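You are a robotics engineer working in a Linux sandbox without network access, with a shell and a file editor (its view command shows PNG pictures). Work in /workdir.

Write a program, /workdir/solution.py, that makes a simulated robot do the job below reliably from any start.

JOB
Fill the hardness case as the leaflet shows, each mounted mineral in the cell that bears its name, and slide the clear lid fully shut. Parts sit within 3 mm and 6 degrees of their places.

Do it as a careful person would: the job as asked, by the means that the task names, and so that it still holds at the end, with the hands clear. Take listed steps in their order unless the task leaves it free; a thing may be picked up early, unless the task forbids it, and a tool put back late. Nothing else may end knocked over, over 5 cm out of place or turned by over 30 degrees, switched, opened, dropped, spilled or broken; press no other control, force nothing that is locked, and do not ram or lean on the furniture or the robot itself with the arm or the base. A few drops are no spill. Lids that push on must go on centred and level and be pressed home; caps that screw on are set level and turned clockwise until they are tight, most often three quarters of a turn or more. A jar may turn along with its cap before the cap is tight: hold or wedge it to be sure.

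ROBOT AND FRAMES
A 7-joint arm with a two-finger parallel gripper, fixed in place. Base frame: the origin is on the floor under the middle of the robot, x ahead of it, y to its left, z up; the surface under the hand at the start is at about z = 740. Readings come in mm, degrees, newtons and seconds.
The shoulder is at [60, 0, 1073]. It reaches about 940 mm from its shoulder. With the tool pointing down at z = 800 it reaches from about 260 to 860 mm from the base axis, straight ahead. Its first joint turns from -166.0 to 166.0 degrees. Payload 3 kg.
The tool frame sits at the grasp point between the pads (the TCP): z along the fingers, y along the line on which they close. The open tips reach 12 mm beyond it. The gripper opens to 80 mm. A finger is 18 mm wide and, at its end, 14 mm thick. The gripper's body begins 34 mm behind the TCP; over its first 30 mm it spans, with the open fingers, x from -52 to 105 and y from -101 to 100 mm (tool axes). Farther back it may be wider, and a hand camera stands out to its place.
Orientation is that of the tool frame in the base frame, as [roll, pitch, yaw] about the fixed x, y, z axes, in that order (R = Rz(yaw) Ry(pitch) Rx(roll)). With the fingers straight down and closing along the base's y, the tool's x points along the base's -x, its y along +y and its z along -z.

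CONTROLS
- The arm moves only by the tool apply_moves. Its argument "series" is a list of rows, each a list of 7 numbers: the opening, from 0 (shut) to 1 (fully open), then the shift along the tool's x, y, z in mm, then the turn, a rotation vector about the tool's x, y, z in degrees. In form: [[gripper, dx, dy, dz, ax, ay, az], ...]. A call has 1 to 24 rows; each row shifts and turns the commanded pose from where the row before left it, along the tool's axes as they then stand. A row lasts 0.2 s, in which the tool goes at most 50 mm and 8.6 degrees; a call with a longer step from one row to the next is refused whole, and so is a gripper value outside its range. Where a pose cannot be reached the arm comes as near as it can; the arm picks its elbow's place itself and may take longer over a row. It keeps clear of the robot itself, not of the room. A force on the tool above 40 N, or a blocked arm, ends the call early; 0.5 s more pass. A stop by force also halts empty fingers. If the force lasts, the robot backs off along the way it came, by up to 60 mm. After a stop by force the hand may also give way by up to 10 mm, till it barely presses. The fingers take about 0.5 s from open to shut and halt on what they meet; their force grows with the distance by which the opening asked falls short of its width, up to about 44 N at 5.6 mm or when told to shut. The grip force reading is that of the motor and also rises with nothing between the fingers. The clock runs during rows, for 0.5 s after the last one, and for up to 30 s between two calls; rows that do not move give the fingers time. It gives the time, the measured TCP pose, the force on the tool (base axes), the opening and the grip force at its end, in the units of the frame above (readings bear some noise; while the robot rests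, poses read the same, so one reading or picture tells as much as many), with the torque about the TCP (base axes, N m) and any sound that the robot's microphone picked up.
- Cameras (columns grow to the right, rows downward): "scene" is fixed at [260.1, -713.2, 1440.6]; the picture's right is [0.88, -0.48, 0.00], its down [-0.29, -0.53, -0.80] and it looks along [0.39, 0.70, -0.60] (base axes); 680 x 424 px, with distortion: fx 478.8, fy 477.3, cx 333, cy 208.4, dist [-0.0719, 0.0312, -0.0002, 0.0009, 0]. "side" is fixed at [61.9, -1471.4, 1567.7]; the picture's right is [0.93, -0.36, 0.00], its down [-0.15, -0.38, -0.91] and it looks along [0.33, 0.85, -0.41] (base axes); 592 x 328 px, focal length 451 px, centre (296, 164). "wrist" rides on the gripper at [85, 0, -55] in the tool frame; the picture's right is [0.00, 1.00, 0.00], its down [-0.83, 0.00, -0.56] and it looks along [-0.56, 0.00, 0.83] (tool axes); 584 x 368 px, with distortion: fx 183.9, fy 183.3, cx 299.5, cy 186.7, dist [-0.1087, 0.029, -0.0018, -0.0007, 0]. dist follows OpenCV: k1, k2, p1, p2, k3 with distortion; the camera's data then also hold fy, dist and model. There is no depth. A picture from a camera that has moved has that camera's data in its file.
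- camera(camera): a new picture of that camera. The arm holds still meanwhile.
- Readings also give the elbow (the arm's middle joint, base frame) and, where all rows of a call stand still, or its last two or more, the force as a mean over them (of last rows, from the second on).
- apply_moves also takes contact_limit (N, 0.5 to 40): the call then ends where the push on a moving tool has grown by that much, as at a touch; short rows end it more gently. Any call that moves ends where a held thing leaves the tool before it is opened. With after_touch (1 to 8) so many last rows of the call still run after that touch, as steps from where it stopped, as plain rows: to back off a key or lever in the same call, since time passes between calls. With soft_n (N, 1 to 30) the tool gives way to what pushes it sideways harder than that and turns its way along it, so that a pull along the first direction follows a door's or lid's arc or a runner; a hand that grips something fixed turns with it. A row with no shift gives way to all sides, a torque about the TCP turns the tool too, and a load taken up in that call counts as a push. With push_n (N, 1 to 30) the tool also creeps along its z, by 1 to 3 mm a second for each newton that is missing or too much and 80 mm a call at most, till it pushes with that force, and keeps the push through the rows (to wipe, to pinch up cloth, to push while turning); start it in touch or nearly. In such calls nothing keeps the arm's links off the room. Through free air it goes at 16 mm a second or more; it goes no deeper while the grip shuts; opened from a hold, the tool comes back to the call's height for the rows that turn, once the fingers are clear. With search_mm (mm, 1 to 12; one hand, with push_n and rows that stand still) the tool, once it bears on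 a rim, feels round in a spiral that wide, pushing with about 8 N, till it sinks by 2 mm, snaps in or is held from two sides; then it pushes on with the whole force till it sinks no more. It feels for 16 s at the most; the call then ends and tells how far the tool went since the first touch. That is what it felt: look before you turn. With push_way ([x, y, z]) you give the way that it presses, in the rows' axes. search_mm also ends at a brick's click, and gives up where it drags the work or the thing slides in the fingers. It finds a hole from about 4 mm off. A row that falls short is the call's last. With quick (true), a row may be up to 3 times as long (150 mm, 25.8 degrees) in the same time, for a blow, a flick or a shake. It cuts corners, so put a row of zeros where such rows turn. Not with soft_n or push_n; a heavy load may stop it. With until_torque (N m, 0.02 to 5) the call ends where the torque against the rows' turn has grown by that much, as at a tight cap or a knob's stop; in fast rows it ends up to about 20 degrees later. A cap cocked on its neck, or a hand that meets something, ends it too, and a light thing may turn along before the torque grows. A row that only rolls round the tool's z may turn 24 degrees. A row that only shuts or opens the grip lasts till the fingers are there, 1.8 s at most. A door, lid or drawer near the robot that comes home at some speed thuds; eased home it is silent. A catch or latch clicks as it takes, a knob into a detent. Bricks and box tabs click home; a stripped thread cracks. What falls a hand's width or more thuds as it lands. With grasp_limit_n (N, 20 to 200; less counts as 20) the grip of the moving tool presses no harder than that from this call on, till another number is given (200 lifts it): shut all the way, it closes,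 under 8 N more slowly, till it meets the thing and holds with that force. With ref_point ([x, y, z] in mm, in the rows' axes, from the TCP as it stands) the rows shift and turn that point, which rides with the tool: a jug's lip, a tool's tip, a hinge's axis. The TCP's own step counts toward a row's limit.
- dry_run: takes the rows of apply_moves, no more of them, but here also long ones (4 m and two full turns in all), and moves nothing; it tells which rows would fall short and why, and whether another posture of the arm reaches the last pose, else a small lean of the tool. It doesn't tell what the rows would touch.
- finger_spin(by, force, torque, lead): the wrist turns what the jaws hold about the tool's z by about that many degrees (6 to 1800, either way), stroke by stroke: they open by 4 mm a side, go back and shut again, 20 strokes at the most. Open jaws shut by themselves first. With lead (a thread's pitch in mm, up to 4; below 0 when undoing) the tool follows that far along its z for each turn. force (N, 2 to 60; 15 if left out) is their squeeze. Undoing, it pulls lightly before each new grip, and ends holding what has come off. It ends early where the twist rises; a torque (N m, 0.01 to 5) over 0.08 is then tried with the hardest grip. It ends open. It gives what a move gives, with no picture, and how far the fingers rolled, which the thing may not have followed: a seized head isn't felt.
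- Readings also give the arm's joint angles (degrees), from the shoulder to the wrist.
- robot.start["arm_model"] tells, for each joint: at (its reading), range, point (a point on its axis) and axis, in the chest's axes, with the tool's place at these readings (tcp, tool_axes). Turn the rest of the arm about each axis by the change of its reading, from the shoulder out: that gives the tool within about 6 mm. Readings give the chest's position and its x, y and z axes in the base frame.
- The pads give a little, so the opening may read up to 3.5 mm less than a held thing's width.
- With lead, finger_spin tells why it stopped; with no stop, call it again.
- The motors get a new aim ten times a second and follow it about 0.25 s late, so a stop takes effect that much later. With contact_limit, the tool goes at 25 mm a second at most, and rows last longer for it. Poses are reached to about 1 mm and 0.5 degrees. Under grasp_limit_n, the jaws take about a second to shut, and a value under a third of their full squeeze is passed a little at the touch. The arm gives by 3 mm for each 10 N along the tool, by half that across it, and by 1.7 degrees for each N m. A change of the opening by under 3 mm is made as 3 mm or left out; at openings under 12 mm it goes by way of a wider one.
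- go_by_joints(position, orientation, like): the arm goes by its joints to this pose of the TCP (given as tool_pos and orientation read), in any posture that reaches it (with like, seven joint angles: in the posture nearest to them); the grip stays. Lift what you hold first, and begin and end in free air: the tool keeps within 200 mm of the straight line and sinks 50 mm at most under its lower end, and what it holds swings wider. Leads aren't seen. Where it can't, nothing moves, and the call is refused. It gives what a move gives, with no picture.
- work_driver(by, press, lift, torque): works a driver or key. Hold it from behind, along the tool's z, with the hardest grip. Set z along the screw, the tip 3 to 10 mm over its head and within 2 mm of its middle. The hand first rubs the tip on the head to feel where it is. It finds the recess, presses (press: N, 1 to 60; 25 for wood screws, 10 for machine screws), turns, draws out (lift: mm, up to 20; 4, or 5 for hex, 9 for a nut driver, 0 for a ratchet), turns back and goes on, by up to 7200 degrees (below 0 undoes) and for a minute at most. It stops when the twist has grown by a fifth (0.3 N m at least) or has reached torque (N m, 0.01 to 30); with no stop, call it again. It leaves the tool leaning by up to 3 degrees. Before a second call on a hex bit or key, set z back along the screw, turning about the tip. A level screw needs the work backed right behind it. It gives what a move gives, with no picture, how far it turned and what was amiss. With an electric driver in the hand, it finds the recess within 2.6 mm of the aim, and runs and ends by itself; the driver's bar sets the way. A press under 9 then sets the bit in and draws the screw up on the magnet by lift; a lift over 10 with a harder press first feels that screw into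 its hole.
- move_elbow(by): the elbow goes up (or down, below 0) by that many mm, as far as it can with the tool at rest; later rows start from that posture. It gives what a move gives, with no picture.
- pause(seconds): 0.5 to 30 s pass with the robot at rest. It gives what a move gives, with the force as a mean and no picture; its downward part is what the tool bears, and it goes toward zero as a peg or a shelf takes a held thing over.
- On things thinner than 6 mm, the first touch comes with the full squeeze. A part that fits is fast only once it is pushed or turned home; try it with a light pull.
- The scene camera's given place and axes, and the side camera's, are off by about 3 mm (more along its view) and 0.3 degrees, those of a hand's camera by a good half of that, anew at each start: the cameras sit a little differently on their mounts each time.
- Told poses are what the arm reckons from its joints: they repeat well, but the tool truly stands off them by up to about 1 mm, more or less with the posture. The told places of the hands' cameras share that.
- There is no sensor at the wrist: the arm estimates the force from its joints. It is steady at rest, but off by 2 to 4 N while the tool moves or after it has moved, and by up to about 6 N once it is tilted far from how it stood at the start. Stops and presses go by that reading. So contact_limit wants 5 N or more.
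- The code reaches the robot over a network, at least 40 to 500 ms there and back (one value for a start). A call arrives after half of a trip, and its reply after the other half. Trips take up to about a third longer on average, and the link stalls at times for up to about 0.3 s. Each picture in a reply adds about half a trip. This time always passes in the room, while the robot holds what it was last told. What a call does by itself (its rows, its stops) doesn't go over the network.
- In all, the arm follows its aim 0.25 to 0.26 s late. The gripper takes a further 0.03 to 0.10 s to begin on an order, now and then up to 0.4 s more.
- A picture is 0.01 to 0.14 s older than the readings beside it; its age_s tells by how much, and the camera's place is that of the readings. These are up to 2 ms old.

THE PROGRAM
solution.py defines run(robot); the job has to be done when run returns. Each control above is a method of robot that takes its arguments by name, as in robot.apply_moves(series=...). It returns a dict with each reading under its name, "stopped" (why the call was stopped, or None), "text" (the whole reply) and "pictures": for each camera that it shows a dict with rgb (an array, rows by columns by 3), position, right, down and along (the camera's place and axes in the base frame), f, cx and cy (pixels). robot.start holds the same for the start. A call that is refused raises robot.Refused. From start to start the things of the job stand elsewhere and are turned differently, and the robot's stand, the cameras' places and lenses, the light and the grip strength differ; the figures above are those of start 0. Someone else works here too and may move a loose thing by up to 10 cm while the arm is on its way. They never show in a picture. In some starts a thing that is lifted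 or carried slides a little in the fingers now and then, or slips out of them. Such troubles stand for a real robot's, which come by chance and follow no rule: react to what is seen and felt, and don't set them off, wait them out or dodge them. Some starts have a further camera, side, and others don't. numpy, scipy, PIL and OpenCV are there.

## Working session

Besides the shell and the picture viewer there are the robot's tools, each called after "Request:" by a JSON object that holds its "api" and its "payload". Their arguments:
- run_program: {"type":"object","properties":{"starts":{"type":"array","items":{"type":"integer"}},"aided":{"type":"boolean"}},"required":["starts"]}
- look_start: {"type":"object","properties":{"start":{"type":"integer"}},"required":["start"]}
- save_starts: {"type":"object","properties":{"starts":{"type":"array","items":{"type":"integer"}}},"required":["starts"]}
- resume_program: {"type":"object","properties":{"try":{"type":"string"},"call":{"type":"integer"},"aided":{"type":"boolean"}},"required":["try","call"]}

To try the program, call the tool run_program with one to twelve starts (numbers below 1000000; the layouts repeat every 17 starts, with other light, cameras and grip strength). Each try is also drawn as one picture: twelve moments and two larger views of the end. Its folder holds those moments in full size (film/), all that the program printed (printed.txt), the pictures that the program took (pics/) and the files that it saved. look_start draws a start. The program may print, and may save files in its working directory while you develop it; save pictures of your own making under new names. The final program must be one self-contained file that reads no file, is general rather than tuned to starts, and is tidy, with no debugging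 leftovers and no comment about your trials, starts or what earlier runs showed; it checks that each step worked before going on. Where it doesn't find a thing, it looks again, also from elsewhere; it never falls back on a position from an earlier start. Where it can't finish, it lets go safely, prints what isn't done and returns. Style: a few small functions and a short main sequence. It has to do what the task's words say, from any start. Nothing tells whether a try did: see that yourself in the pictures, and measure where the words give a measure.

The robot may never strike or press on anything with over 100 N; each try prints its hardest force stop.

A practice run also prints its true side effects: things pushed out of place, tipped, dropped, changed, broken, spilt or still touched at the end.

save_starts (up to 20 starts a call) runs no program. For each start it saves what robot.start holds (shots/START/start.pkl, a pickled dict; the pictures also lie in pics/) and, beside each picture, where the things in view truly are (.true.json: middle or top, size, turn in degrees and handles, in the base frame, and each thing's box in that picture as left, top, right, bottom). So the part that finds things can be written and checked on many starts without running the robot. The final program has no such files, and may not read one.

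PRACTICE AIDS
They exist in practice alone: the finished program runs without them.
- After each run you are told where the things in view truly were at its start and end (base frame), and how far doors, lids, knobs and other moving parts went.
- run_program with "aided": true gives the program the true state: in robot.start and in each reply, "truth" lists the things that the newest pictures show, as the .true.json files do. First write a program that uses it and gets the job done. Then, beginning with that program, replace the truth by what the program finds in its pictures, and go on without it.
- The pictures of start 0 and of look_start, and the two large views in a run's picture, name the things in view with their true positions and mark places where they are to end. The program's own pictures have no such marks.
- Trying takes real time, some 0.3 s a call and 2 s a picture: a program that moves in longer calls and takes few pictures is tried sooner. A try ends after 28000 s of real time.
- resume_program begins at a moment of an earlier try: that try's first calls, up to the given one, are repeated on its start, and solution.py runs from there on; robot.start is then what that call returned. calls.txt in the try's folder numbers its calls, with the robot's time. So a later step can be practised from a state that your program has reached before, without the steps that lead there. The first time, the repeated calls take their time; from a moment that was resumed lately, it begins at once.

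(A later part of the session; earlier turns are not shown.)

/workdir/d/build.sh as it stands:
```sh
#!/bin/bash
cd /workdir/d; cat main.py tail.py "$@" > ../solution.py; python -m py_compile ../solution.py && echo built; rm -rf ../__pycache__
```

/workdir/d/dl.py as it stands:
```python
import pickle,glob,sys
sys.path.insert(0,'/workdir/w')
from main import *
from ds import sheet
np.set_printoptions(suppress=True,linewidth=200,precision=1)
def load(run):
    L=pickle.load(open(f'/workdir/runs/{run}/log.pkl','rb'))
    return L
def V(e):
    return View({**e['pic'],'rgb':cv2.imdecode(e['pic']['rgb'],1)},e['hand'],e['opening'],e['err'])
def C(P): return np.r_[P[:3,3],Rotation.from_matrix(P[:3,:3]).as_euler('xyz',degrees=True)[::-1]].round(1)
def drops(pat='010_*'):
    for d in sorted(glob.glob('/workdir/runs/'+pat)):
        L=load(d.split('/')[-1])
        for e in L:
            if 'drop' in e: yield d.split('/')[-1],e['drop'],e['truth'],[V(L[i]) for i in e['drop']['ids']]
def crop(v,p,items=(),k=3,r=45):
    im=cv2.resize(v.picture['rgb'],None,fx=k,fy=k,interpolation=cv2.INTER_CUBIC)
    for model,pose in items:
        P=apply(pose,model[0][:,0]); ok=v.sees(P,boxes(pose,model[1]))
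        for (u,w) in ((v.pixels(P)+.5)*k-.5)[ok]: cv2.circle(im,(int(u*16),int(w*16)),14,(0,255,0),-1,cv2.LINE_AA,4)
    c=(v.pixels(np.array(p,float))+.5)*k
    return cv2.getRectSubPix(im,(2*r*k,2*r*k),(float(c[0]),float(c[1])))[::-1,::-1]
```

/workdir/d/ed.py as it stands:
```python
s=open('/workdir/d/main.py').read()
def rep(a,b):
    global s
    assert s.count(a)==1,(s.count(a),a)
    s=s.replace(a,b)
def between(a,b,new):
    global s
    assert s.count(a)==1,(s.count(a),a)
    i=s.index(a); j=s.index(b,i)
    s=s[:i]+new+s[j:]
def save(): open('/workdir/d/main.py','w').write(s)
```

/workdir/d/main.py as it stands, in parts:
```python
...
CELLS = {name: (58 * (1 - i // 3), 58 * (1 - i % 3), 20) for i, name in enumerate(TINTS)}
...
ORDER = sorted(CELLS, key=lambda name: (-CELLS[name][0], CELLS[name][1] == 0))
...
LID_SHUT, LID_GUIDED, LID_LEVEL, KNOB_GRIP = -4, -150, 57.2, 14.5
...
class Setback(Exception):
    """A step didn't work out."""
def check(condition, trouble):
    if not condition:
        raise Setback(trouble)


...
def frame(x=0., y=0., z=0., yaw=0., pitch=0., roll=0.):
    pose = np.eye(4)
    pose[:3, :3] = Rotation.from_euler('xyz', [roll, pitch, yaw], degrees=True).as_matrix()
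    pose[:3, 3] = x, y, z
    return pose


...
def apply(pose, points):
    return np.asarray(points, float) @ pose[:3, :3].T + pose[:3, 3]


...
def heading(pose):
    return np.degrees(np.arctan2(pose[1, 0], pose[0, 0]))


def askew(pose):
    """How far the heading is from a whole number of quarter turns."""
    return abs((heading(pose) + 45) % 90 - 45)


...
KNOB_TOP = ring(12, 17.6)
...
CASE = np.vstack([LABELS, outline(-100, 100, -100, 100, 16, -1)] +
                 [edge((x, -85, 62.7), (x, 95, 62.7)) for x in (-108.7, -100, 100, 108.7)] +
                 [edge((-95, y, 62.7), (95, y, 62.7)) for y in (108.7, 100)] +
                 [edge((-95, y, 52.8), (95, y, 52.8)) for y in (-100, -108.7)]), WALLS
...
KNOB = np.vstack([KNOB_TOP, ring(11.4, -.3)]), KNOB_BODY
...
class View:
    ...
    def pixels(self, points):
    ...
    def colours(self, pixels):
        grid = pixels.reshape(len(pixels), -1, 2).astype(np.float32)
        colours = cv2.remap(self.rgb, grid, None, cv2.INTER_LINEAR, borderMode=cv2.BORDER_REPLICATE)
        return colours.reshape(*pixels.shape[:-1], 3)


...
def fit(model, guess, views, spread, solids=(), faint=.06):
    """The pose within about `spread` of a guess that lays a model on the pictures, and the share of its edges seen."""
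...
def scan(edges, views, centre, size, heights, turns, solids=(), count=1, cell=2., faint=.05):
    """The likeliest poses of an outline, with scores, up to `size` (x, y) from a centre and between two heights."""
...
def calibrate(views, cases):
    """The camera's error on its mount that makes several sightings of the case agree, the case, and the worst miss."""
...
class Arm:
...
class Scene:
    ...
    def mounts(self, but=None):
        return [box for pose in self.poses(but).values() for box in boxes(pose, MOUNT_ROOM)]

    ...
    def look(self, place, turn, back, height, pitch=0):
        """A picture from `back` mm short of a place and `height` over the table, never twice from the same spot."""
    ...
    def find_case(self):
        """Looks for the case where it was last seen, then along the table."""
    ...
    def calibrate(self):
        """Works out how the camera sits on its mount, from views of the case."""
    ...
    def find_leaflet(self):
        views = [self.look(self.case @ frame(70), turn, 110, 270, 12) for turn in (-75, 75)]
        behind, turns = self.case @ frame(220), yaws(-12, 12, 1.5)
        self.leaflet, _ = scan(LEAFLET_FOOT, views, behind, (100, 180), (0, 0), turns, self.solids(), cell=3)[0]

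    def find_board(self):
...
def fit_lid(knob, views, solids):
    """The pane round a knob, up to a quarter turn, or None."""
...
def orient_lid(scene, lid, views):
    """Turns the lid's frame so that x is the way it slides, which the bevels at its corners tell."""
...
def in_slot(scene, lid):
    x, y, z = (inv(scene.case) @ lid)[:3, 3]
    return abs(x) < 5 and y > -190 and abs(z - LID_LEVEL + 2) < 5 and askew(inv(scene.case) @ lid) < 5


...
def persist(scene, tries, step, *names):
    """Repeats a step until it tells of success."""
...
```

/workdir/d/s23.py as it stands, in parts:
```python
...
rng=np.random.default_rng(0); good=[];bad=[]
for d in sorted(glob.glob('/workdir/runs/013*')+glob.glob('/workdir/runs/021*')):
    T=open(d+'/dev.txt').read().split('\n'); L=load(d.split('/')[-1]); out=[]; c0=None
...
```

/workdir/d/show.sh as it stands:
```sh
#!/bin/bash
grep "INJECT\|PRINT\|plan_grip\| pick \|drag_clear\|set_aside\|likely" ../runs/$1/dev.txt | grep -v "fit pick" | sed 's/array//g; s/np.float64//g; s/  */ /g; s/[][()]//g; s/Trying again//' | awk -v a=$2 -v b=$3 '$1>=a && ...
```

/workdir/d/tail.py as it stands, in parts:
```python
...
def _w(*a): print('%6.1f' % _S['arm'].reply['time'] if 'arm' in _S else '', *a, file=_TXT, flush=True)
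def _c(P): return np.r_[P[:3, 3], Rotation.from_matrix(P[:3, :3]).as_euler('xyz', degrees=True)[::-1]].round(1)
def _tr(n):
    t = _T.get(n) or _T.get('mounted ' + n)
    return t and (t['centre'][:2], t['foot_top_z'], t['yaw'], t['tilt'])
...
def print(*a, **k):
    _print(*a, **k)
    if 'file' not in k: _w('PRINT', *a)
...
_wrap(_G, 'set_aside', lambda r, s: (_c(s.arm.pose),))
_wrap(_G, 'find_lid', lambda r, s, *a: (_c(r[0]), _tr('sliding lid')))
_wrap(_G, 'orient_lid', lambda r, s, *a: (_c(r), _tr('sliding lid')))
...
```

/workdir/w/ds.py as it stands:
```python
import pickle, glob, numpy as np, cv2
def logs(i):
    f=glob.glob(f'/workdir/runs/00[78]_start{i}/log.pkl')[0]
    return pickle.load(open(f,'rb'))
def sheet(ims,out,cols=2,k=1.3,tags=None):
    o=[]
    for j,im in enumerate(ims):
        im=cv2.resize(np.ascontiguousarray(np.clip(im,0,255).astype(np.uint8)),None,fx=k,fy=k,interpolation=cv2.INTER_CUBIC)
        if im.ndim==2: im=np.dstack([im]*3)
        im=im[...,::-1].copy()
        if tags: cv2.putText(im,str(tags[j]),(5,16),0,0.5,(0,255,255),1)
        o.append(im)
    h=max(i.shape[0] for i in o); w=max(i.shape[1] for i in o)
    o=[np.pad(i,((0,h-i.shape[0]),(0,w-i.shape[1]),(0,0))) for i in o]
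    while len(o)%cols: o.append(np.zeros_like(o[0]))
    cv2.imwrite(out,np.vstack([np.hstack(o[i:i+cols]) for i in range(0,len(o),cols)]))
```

```bash
cd /workdir; awk '$1>=456 && $1<=545' runs/022_start2/dev.txt | sed 's/  */ /g; s/[][()]//g' | cut -c1-150 | head -40; grep -n "46[0-9]\.[0-9] s\|45[6-9]\.[0-9] s" runs/022_start2/calls.txt | cut -c1-200
```

```text
 456.9 move 279 True  784.9 -189. 812. 95.9 0. 0.  miss  0.4 -0.6 0.1 -0.4, -1.2, -3.4
 456.9 fit knob_in_hand KNOB 112  785.7 -189.2 797.6 95.9 0.1 0.2 d -0.1 -0.2 -0.2 0. -0. 0.  0.64
 456.9 fit check_way CASE 112 768.2 -24.5 739.9 6. -0. -0.  d  0.2 -0.2 -0.1 -0. -0. 0.1 0.66
 461.4 move 281 True  777.2 -114.4 812.2 95.9 0. 0.  miss  0.6 -0.2 -0.2 -0.6, -1.2, -2.0
 461.4 fit knob_in_hand KNOB 113  778.2 -114.3 797.5 95.9 0.1 0.2 d -0.1 -0.2 -0.2 0. -0. 0.  0.66
 461.4 fit check_way CASE 113 768.4 -24.3 739.8 6. -0. -0.  d  0.4 0. -0.2 -0. -0. 0.1 0.59
 466.3 move 283 True 768.2 -25.9 812.2 95.9 0. 0.  miss  0.5 -0.7 0.8 0.5, -2.8, 2.3
 466.3 slide_lid 769.0, -32.0, 793.0, 817.0, 96.0, 0 768.0, -25.0, 740.0, 803.0, -84.0, 0
 475.6 fit track_case CASE 114, 115 768.4 -24.1 739.9 6. -0.1 -0.1 d  0.4 0.2 -0.1 -0.1 -0.1 0.1 0.66
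 475.6 fit lid_is_shut KNOB 114, 115 769.2 -31.6 796.5 5.9 -0. 0.  d  0.5 -3.3 -0.7 0. -0. 0.  0.69
 475.6 lid_is_shut False 769.0, -32.0, 793.0, 817.0, 96.0, 0 768.0, -25.0, 740.0, 803.0, -84.0, 0
 475.6 PRINT Setback: the lid is not fully shut
 481.4 fit track_case CASE 117 768.7 -23.9 739.9 6. -0.1 0.  d  0.1 0.1 -0.3 0. -0. -0.1 0.65
 481.4 find_case 768.7 -23.9 739.9 6. 0. 0.  768.0, -25.0, 740.0, 803.0, -84.0, 0
 493.1 fit fit_lid KNOB 119, 120, 121 651.8 229.1 758. 0. -0. 0.  d -0.2 -0.6 2. 0. -0. 0.  0.49
 505.0 fit fit_lid KNOB 122, 123, 124 652. 228.9 759. -0. 0. 0.  d  0. -0.8 3. 0. 0. -0.  0.46
 519.4 fit fit_lid KNOB 126, 127, 128  868.7 -117.9 759.8 0. 0. -0.  d  2.7 5.4 9.8 -0. 0. 0.  0.17
 530.2 fit fit_lid KNOB 129, 130, 131  681.1 -132.5 742.4 -0. 0. -0.  d  7.1 -1.2 -1.6 -0. 0. -0.  0.33
 542.9 fit fit_lid KNOB 133, 134, 135  811.1 -254.5 737.2 -0. 0. -0.  d  4.5 5.4 -6.8 -0. 0. -0.  0.26
279:279 456.9 s apply_moves
280:280 457.1 s camera
281:281 461.4 s apply_moves
282:282 461.6 s camera
283:283 466.3 s apply_moves
284:284 467.8 s apply_moves
285:285 469.5 s apply_moves
```

```bash
cd /workdir/d; cat > e45.py <<'E'
import ed
R=ed.rep
R('''def fit_lid(knob, views, solids):
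    """The pane round a knob, up to a quarter turn, or None."""
    knob, support = fit(KNOB, knob, views, (8, 8, 10, .1, .1, .1), solids, .15)
    if support < .45:
        return None
''','''def fit_pane(knob, views, solids):
    """The pane round a knob, up to a quarter turn, or None."""
''')
ed.between("def find_lid(scene):","def take_lid(scene):",'''def in_slot(scene, lid):
    x, y, z = (inv(scene.case) @ lid)[:3, 3]
    return abs(x) < 5 and y > -190 and abs(z - LID_LEVEL + 2) < 5 and askew(inv(scene.case) @ lid) < 5


def knob_places(scene):
    """Where the lid's knob may be: where it was last seen, then wherever a look round the case shows its like."""
    if 'lid' in scene.last_seen:
        yield scene.last_seen['lid']
    for x, y in ((-30, -320), (-80, -420), (0, -120), (0, 300)):
        place = scene.case @ frame(x, y)
        view = scene.look(place, 0, 110, 290, 15)
        found = scan(KNOB_TOP, [view], place, (200, 200), (4, 70), [frame()], scene.mounts(), 2, faint=.15)
        yield from (knob for knob, score in found if score > .3)


def find_lid(scene):
    solids = scene.mounts()
    for place in knob_places(scene):
        views = [scene.look(place, turn, 85, 205, 5) for turn in (-60, 0, 60)]
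        knob, _ = scan(KNOB_TOP, views, place, (70, 70), (4, 74), [frame()], solids, faint=.15)[0]
        knob, support = fit(KNOB, knob, views, (8, 8, 10, .1, .1, .1), solids, .15)
        if support > .45:
            in_line = frame(*knob[:3, 3], heading(scene.case) + 90)
            if in_slot(scene, in_line):
                return in_line
            if (lid := fit_pane(knob, views, solids)) is not None:
                return orient_lid(scene, lid, views)
    raise Setback('the lid is not in sight')


''')
ed.between("    lid, views = find_lid(scene)\n","    grips = [lid @",'''    lid = scene.last_seen['lid'] = find_lid(scene)
''')
R("    check(support > .44, 'the case has moved')","    check(support > .44 or not support, 'the case has moved')")
R("Checks that the case is still where it was; too little of it shows past the fingers to correct its pose by.","Checks that whatever shows of the case past the fingers is where it was; it is too little to steer by.")
R("    return abs(x) < 5 and y > -190 and abs(z - LID_LEVEL + 2) < 5 and askew","    return abs(x) < 5 and -190 < y < 5 and abs(z - LID_LEVEL + 2) < 5 and askew")
ed.save()
E
python e45.py; awk 'length>120 {print NR": "$0}' main.py
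sed -i "s/_wrap(_G, 'find_lid', lambda r, s, \*a: (_c(r\[0\])/_wrap(_G, 'find_lid', lambda r, s, *a: (_c(r)/" tail.py
cat > inject6.py <<'E'

# lid trials on a filled case: a jam, then last pushes that fall short
_errs = [frame(z=6), frame(pitch=-3)]; _short = [40, 12, 4]
_tl = take_lid
def take_lid(scene):
    _tl(scene)
    _S['err'] = _errs.pop(0) if _errs else np.eye(4)
    _w('INJECT', _c(_S['err']), _tr('hardness case')); _S['scene'] = scene
_mv2 = Arm.move
def _move2(s, goal, step=40, **o):
    if _tb.extract_stack()[-2].name == 'slide_lid':
        goal = goal @ inv(_S['err'])
        if _short and (inv(_S['scene'].case) @ goal)[1, 3] > -10: goal = goal @ frame(-_short.pop(0) - 3)
    return _mv2(s, goal, step, **o)
Arm.move = _move2
def _run(robot):
    scene = Scene(Arm(robot))
    scene.seated = set(ORDER)
    scene.calibrate(); scene.find_leaflet(); scene.find_board(); scene.find_case()
    try: persist(scene, 10, shut_lid); print('lid done')
    except Setback as e: print('FAIL', e)
E
./build.sh inject6.py
```

```text
built
```

Request:
{"api": "resume_program", "payload": {"try": "021_start41", "call": 292, "aided": true}}

```text
start 41: the program crashed; ended at 422 s after 0 calls; force stops 0; side effects: none; picture: runs/023_start41/film.png
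truly, at the start (base frame, mm): hardness case middle [559.0, -80.0, 771.0], turned -84.0 degrees; mounted talc middle [631.0, 94.0, 768.0], turned 37.0 degrees; mounted gypsum middle [696.0, 266.0, 766.0], turned -179.0 degrees; mounted calcite middle [566.0, 166.0, 765.0], turned -88.0 degrees; mounted fluorite middle [750.0, 170.0, 766.0], turned -83.0 degrees; mounted apatite middle [494.0, 333.0, 758.0], turned 71.0 degrees; mounted orthoclase middle [566.0, 90.0, 766.0], turned -84.0 degrees; mounted quartz middle [487.0, 151.0, 757.0], turned -128.0 degrees; mounted topaz middle [637.0, 171.0, 768.0], turned -173.0 degrees; mounted corundum middle [608.0, 336.0, 757.0], turned 94.0 degrees; sliding lid middle [695.0, -449.0, 769.0], turned -165.0 degrees; lid board middle [624.0, -390.0, 748.0], turned -78.0 degrees
truly, at the end (base frame, mm): hardness case middle [559.0, -80.0, 771.0], turned -84.0 degrees; mounted talc middle [611.0, -17.0, 769.0], turned 6.0 degrees; mounted gypsum middle [618.0, -74.0, 767.0], turned 96.0 degrees; mounted calcite middle [624.0, -131.0, 766.0], turned -174.0 degrees; mounted fluorite middle [554.0, -23.0, 767.0], turned -174.0 degrees; mounted apatite middle [560.0, -81.0, 768.0], turned 6.0 degrees; mounted orthoclase middle [566.0, -137.0, 767.0], turned -174.0 degrees; mounted quartz middle [496.0, -29.0, 767.0], turned 6.0 degrees; mounted topaz middle [502.0, -87.0, 769.0], turned 96.0 degrees; mounted corundum middle [508.0, -143.0, 768.0], turned 6.0 degrees; sliding lid middle [695.0, -449.0, 769.0], turned -165.0 degrees; mineral board middle [644.0, 167.0, 746.0], turned -90.0 degrees; lid board middle [624.0, -390.0, 748.0], turned -78.0 degrees; hardness case leaflet middle [918.0, -72.0, 873.0], turned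 -89.0 degrees
Traceback (most recent call last):
  File "solution.py", line 1228, in run
    try: _run(_Robot(robot))
         ~~~~^^^^^^^^^^^^^^^
  File "solution.py", line 1249, in _run
    scene.calibrate(); scene.find_leaflet(); scene.find_board(); scene.find_case()
    ~~~~~~~~~~~~~~~^^
  File "solution.py", line 1202, in g
    r = f(*a, **k); _w(name, *after(r, *a, **k)); return r
  File "solution.py", line 643, in calibrate
    self.find_case()
    ~~~~~~~~~~~~~~^^
  File "solution.py", line 1202, in g
    r = f(*a, **k); _w(name, *after(r, *a, **k)); return r
  File "solution.py", line 632, in find_case
    view = self.look(place, 0, 120, height, 15)
  File "solution.py", line 614, in look
    while stretch(raised(hand, TRAVEL)) > 695 or clearance(apply(hand, hand_skin(80)), self.obstacles()) < 12:
                                                                                       ~~~~~~~~~~~~~~^^
  File "solution.py", line 607, in obstacles
    solids = self.solids(but) + boxes(frame(z=TABLE), [(0, 2000, -2000, 2000, -100, 0)])
             ~~~~~~~~~~~^^^^^
  File "solution.py", line 603, in solids
    return self.mounts(but) + self.furniture()
           ~~~~~~~~~~~^^^^^
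  File "solution.py", line 593, in mounts
    return [box for pose in self.poses(but).values() for box in boxes(pose, MOUNT_ROOM)]
                            ~~~~~~~~~~^^^^^
  File "solution.py", line 589, in poses
    poses = {**self.loose, **{name: self.cell(name) for name in self.seated}}
                                    ~~~~~~~~~^^^^^^
  File "solution.py", line 583, in cell
    return self.case @ frame(*CELLS[name])
           ~~~~~~~~~~^~~~~~~~~~~~~~~~~~~~~
ValueError: matmul: Input operand 0 does not have enough dimensions (has 0, gufunc core with signature (n?,k),(k,m?)->(n?,m?) requires 1)
```

Request:
{"api": "resume_program", "payload": {"try": "021_start36", "call": 491, "aided": true}}

```text
start 36: the program crashed; ended at 717 s after 0 calls; force stops 0; side effects: none; picture: runs/024_start36/film.png
truly, at the start (base frame, mm): hardness case middle [751.0, -28.0, 771.0], turned -88.0 degrees; mounted talc middle [730.0, 154.0, 768.0], turned -86.0 degrees; mounted gypsum middle [825.0, 304.0, 766.0], turned -97.0 degrees; mounted calcite middle [652.0, 230.0, 765.0], turned -88.0 degrees; mounted fluorite middle [726.0, 284.0, 766.0], turned -63.0 degrees; mounted apatite middle [828.0, 380.0, 758.0], turned -122.0 degrees; mounted orthoclase middle [652.0, 154.0, 766.0], turned -84.0 degrees; mounted quartz middle [808.0, 184.0, 766.0], turned -108.0 degrees; mounted topaz middle [710.0, 226.0, 768.0], turned 6.0 degrees; mounted corundum middle [675.0, 385.0, 757.0], turned 93.0 degrees; sliding lid middle [713.0, -408.0, 767.0], turned 10.0 degrees; mineral board middle [730.0, 230.0, 746.0], turned -90.0 degrees
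truly, at the end (base frame, mm): hardness case middle [751.0, -28.0, 771.0], turned -88.0 degrees; mounted talc middle [807.0, 32.0, 769.0], turned 2.0 degrees; mounted gypsum middle [809.0, -27.0, 767.0], turned -179.0 degrees; mounted calcite middle [811.0, -84.0, 766.0], turned -88.0 degrees; mounted fluorite middle [750.0, 29.0, 767.0], turned -178.0 degrees; mounted apatite middle [752.0, -28.0, 768.0], turned -178.0 degrees; mounted orthoclase middle [753.0, -86.0, 767.0], turned -178.0 degrees; mounted quartz middle [692.0, 27.0, 767.0], turned -178.0 degrees; mounted topaz middle [694.0, -30.0, 769.0], turned -89.0 degrees; mounted corundum middle [695.0, -87.0, 768.0], turned 2.0 degrees; sliding lid middle [713.0, -408.0, 767.0], turned 10.0 degrees; hardness case leaflet middle [1031.0, -44.0, 873.0], turned -89.0 degrees; mineral board middle [730.0, 230.0, 746.0], turned -90.0 degrees; lid board middle [717.0, -312.0, 748.0], turned -103.0 degrees
Traceback (most recent call last):
  File "solution.py", line 1228, in run
    try: _run(_Robot(robot))
         ~~~~^^^^^^^^^^^^^^^
  File "solution.py", line 1249, in _run
    scene.calibrate(); scene.find_leaflet(); scene.find_board(); scene.find_case()
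    ~~~~~~~~~~~~~~~^^
  File "solution.py", line 1202, in g
    r = f(*a, **k); _w(name, *after(r, *a, **k)); return r
  File "solution.py", line 643, in calibrate
    self.find_case()
    ~~~~~~~~~~~~~~^^
  File "solution.py", line 1202, in g
    r = f(*a, **k); _w(name, *after(r, *a, **k)); return r
  File "solution.py", line 632, in find_case
    view = self.look(place, 0, 120, height, 15)
  File "solution.py", line 614, in look
    while stretch(raised(hand, TRAVEL)) > 695 or clearance(apply(hand, hand_skin(80)), self.obstacles()) < 12:
                                                                                       ~~~~~~~~~~~~~~^^
  File "solution.py", line 607, in obstacles
    solids = self.solids(but) + boxes(frame(z=TABLE), [(0, 2000, -2000, 2000, -100, 0)])
             ~~~~~~~~~~~^^^^^
  File "solution.py", line 603, in solids
    return self.mounts(but) + self.furniture()
           ~~~~~~~~~~~^^^^^
  File "solution.py", line 593, in mounts
    return [box for pose in self.poses(but).values() for box in boxes(pose, MOUNT_ROOM)]
                            ~~~~~~~~~~^^^^^
  File "solution.py", line 589, in poses
    poses = {**self.loose, **{name: self.cell(name) for name in self.seated}}
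                                    ~~~~~~~~~^^^^^^
  File "solution.py", line 583, in cell
    return self.case @ frame(*CELLS[name])
           ~~~~~~~~~~^~~~~~~~~~~~~~~~~~~~~
ValueError: matmul: Input operand 0 does not have enough dimensions (has 0, gufunc core with signature (n?,k),(k,m?)->(n?,m?) requires 1)
```

```bash
cd /workdir/d; python - <<'E'
s=open('inject6.py').read()
s=s.replace("    scene.seated = set(ORDER)\n    scene.calibrate(); ","    scene.calibrate(); scene.seated = set(ORDER); ")
open('inject6.py','w').write(s)
E
tail -6 inject6.py; ./build.sh inject6.py
```

```text
Arm.move = _move2
def _run(robot):
    scene = Scene(Arm(robot))
    scene.calibrate(); scene.seated = set(ORDER); scene.find_leaflet(); scene.find_board(); scene.find_case()
    try: persist(scene, 10, shut_lid); print('lid done')
    except Setback as e: print('FAIL', e)
built
```

Request:
{"api": "resume_program", "payload": {"try": "021_start41", "call": 292, "aided": true}}

```text
start 41: the program ran to its end; ended at 711 s after 211 calls; force stops 0; side effects: none; picture: runs/025_start41/film.png
truly, at the start (base frame, mm): hardness case middle [559.0, -80.0, 771.0], turned -84.0 degrees; mounted talc middle [631.0, 94.0, 768.0], turned 37.0 degrees; mounted gypsum middle [696.0, 266.0, 766.0], turned -179.0 degrees; mounted calcite middle [566.0, 166.0, 765.0], turned -88.0 degrees; mounted fluorite middle [750.0, 170.0, 766.0], turned -83.0 degrees; mounted apatite middle [494.0, 333.0, 758.0], turned 71.0 degrees; mounted orthoclase middle [566.0, 90.0, 766.0], turned -84.0 degrees; mounted quartz middle [487.0, 151.0, 757.0], turned -128.0 degrees; mounted topaz middle [637.0, 171.0, 768.0], turned -173.0 degrees; mounted corundum middle [608.0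, 336.0, 757.0], turned 94.0 degrees; sliding lid middle [695.0, -449.0, 769.0], turned -165.0 degrees; lid board middle [624.0, -390.0, 748.0], turned -78.0 degrees
truly, at the end (base frame, mm): hardness case middle [558.0, -74.0, 771.0], turned -85.0 degrees; mounted talc middle [610.0, -11.0, 769.0], turned 5.0 degrees; mounted gypsum middle [616.0, -69.0, 767.0], turned 96.0 degrees; mounted calcite middle [622.0, -125.0, 766.0], turned -175.0 degrees; mounted fluorite middle [553.0, -17.0, 767.0], turned -174.0 degrees; mounted apatite middle [559.0, -74.0, 768.0], turned 5.0 degrees; mounted orthoclase middle [563.0, -131.0, 767.0], turned -174.0 degrees; mounted quartz middle [495.0, -22.0, 767.0], turned 6.0 degrees; mounted topaz middle [501.0, -80.0, 769.0], turned 95.0 degrees; mounted corundum middle [506.0, -136.0, 768.0], turned 6.0 degrees; sliding lid middle [557.0, -78.0, 805.0], turned -85.0 degrees; mineral board middle [644.0, 170.0, 746.0], turned -90.0 degrees; lid board middle [624.0, -390.0, 748.0], turned -78.0 degrees; hardness case leaflet middle [918.0, -72.0, 873.0], turned -89.0 degrees
Setback: the lid is held up on its way into the slot
Setback: the lid is held up on its way into the slot
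Setback: the lid is not fully shut
Setback: the lid is not fully shut
Setback: the lid is not fully shut
lid done
```

Request:
{"api": "resume_program", "payload": {"try": "021_start36", "call": 491, "aided": true}}

```text
start 36: the program ran to its end; ended at 961 s after 186 calls; force stops 0; side effects: none; picture: runs/026_start36/film.png
truly, at the start (base frame, mm): hardness case middle [751.0, -28.0, 771.0], turned -88.0 degrees; mounted talc middle [730.0, 154.0, 768.0], turned -86.0 degrees; mounted gypsum middle [825.0, 304.0, 766.0], turned -97.0 degrees; mounted calcite middle [652.0, 230.0, 765.0], turned -88.0 degrees; mounted fluorite middle [726.0, 284.0, 766.0], turned -63.0 degrees; mounted apatite middle [828.0, 380.0, 758.0], turned -122.0 degrees; mounted orthoclase middle [652.0, 154.0, 766.0], turned -84.0 degrees; mounted quartz middle [808.0, 184.0, 766.0], turned -108.0 degrees; mounted topaz middle [710.0, 226.0, 768.0], turned 6.0 degrees; mounted corundum middle [675.0, 385.0, 757.0], turned 93.0 degrees; sliding lid middle [713.0, -408.0, 767.0], turned 10.0 degrees; mineral board middle [730.0, 230.0, 746.0], turned -90.0 degrees
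truly, at the end (base frame, mm): hardness case middle [751.0, -25.0, 771.0], turned -89.0 degrees; mounted talc middle [807.0, 35.0, 769.0], turned 2.0 degrees; mounted gypsum middle [809.0, -24.0, 767.0], turned -179.0 degrees; mounted calcite middle [810.0, -81.0, 766.0], turned -89.0 degrees; mounted fluorite middle [750.0, 33.0, 767.0], turned -179.0 degrees; mounted apatite middle [751.0, -25.0, 768.0], turned -179.0 degrees; mounted orthoclase middle [752.0, -82.0, 767.0], turned -179.0 degrees; mounted quartz middle [692.0, 31.0, 767.0], turned -179.0 degrees; mounted topaz middle [693.0, -26.0, 769.0], turned -89.0 degrees; mounted corundum middle [694.0, -83.0, 768.0], turned 1.0 degrees; sliding lid middle [750.0, -29.0, 805.0], turned 91.0 degrees; hardness case leaflet middle [1031.0, -44.0, 873.0], turned -89.0 degrees; mineral board middle [730.0, 230.0, 746.0], turned -90.0 degrees; lid board middle [717.0, -312.0, 748.0], turned -103.0 degrees
Setback: the lid is held up on its way into the slot
Setback: the lid is held up on its way into the slot
Setback: the lid is not fully shut
Setback: the lid is not fully shut
Setback: the lid is not fully shut
lid done
```

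```bash
cd /workdir/d; ./show.sh 021_start37 0 900 150 | grep -v "plan_grip" | head -40; echo; grep -B8 "fingers missed" ../runs/021_start37/dev.txt | sed 's/  */ /g; s/[][()]//g; s/array//g' | cut -c1-170
cat > s24.py <<'E'
from dl import *
import os,re
seen={}
for d in sorted(glob.glob('/workdir/runs/01[235]*')+glob.glob('/workdir/runs/021*')):
    s=int(d.split('start')[1])%17
    if s in seen or not os.path.exists(d+'/log.pkl'): continue
    L=load(d.split('/')[-1])
    if len(L)<6: continue
    v=V(L[3]); t=L[3]['truth'].get('hardness case')
    if not t: continue
    case,_=fit(CASE,frame(*t['centre'][:2],740,t['yaw']+90),[v],(6,6,4,1,1,3))
    x,y=np.mgrid[98:-90:-.75,92:-92:-.75]
    im=v.colours(v.pixels(apply(case,np.stack([x,y,0*x+16],-1))))
    im=np.clip(im*235/np.percentile(im,97),0,255).astype(np.uint8)[...,::-1].copy(); cv2.putText(im,str(s),(2,245),0,.6,(0,255,255),2); seen[s]=im
print(sorted(seen))
ims=[seen[k] for k in sorted(seen)]; ims+=[0*ims[0]]*(-len(ims)%6)
cv2.imwrite('o1.png',np.vstack([np.hstack(ims[k:k+6]) for k in range(0,len(ims),6)]))
E
export OMP_NUM_THREADS=1; python s24.py
```

```text
 65.2 PRINT Setback: the fingers missed the talc
 107.2 pick talc True 33.2  -0.1 0. -12.8 0. -0. 0.  618.9 233.2 842.2 91.4 -0. -0.1 619.0, 233.0, 819.0, 857.0, 91.0, 0
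 152.7 pick calcite True 33.2  0.2 0. -11.5 0. 0.4 0.  575.6 317. 841.4 104.5 -0.1 0.3 575.0, 317.0, 819.0, 852.0, -75.0, 0
 200.0 pick gypsum True 33.2  -0.3 0. -11.4 0. -0. 0.  591.7 438.5 842.3 122.7 0. -0.1 591.0, 439.0, 819.0, 853.0, 33.0, 0
 300.2 pick fluorite True 33.2  -0.3 0. -12. 0. -0. 0.  707.9 203.9 841.9 99.1 -0. -0.  708.0, 203.0, 819.0, 854.0, -81.0, 0
 306.1 PRINT Setback: stopped in row 6: the held thing left the tool; the commanded pose is now the measured one
 346.4 pick fluorite True 33.2  -0.2 0. -12.2 0. 0.4 0.  465.2 127.2 842.2 -7.9 0.1 -0.1 465.0, 127.0, 820.0, 855.0, 172.0, 0
 387.0 pick orthoclase True 33.2  -0.4 0. -11.9 0. -0.1 0.  551.2 203.4 841.9 96. 0.1 -0.  551.0, 203.0, 819.0, 852.0, -84.0, 0
 450.2 pick apatite True 33.2  0.2 0. -11.5 0. -0.1 0.  714.5 358.9 841.5 62.9 -0. 0.4 715.0, 359.0, 818.0, 854.0, 153.0, 0
 478.2 PRINT Setback: stopped in row 5: the held thing left the tool; the commanded pose is now the measured one
 526.9 pick quartz False 33.2  0.4 0. -12.2 0. 18. 0.  764.2 434.7 841.8 53.1 -18.1 0.  766.0, 438.0, 819.0, 853.0, 53.0, 0
 541.4 set_aside 652.9 326.1 841.5 28.8 -16.4 -0.1
 553.6 pick quartz True 33.2  -0.5 0. -11.2 0. -0.1 0.  660.6 330.4 841.5 28.9 0.1 0.1 660.0, 330.0, 820.0, 854.0, 29.0, 0
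 569.3 PRINT Setback: the quartz slipped out
 590.3 set_aside 640.7 230.4 842.2 21.4 0. -0.1
 602.4 pick quartz True 33.2  0.4 0. -11.8 0. -0. 0.  639.2 230.3 841.7 20.9 -0. -0.1 640.0, 230.0, 820.0, 854.0, 21.0, 0
 646.8 pick corundum True 33.2  0.1 0. -11.5 0. 0.1 0.  522.5 261.2 841.6 91.2 -0.1 0.1 523.0, 262.0, 819.0, 854.0, -179.0, 0
 693.2 pick topaz True 33.2  0.2 0. -12.4 0. 0.1 0.  490.7 427.2 842.5 134. -0.1 -0.  491.0, 427.0, 820.0, 857.0, -46.0, 0
 851.4 PRINT Done: all nine minerals sit in their cells and the lid is shut.

 corundum 522.5 261.8 759.8 0.6 0. 0.  523.0, 262.0, 749.0, 784.0, -179.0, 0
 quartz 767. 437.8 750.8 54.4 0. 0.  767.0, 437.0, 740.0, 774.0, 54.0, 0
 orthoclase 551.4 203.9 759.6 5.8 0. 0.  552.0, 204.0, 749.0, 782.0, -84.0, 0
 fluorite 707.5 204.1 760.1 8.4 0. 0.  708.0, 204.0, 749.0, 784.0, -81.0, 0
 50.1 plan_grip talc 657.9, 314.9, 771.4, 89.1, 0. , 0. , -0., -0., 12., 90., 0., 0. open 40 room 8.4 case  29.9 297.4 19.3 -1. 0. 0.  658.0, 315.0, 749.0, 787.0, 89.0, 0
 56.9 fit pick MOUNT 14 657.7 315. 759.4 -1.1 0. 0.  d -0.2 0.1 0.1 0. 0. -0.2 0.73
 61.6 move 32 True 657.7 315. 799.4 88.9 -0. 0.  miss  0.5 0.2 -0.9 -1.8, 0.8, 0.1
 63.9 move 33 True 657.7 315. 771.4 88.9 -0. 0.  miss -0. 0.1 -0.1 -0.9, 1.1, 0.5
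 65.2 PRINT Setback: the fingers missed the talc
[0, 1, 2, 3, 4, 5, 6, 7, 8, 9, 10, 11, 12, 13, 14, 15, 16]
```

View /workdir/d/o1.png

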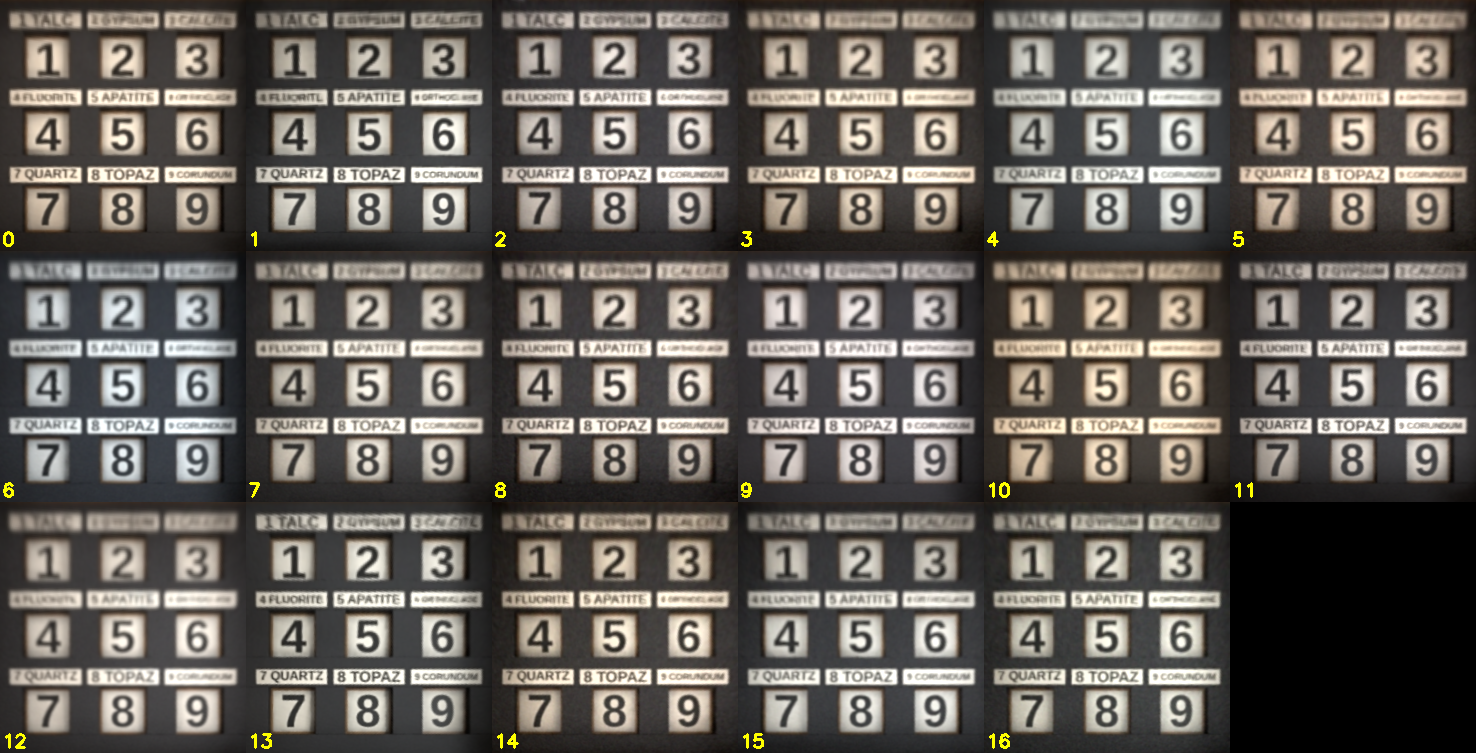

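```bash
cd /workdir/d; cp main.py main_v6.py; ./build.sh; cat > verdict.py <<'E'
"""Judges runs from the dev logs' last truth (aided runs only)."""
from dl import *
for d in sorted(glob.glob('/workdir/runs/'+sys.argv[1])):
    T=load(d.split('/')[-1])[-1]['truth']; c=T['hardness case']; case=frame(*c['centre'][:2],740,c['yaw']+90)
    e=[norm(apply(inv(case),T['mounted '+n]['centre'])[:2]-CELLS[n][:2]) for n in CELLS]
    a=[abs((T['mounted '+n]['yaw']-c['yaw']+45)%90-45) for n in CELLS]
    print(d[-11:],'worst off %.1f yaw %.0f tilt %d foot'%(max(e),max(a),max(T['mounted '+n]['tilt'] for n in CELLS)),{T['mounted '+n]['foot_top_z'][0] for n in CELLS},'lid',apply(inv(case),T['sliding lid']['centre']))
E
```

```text
built
```

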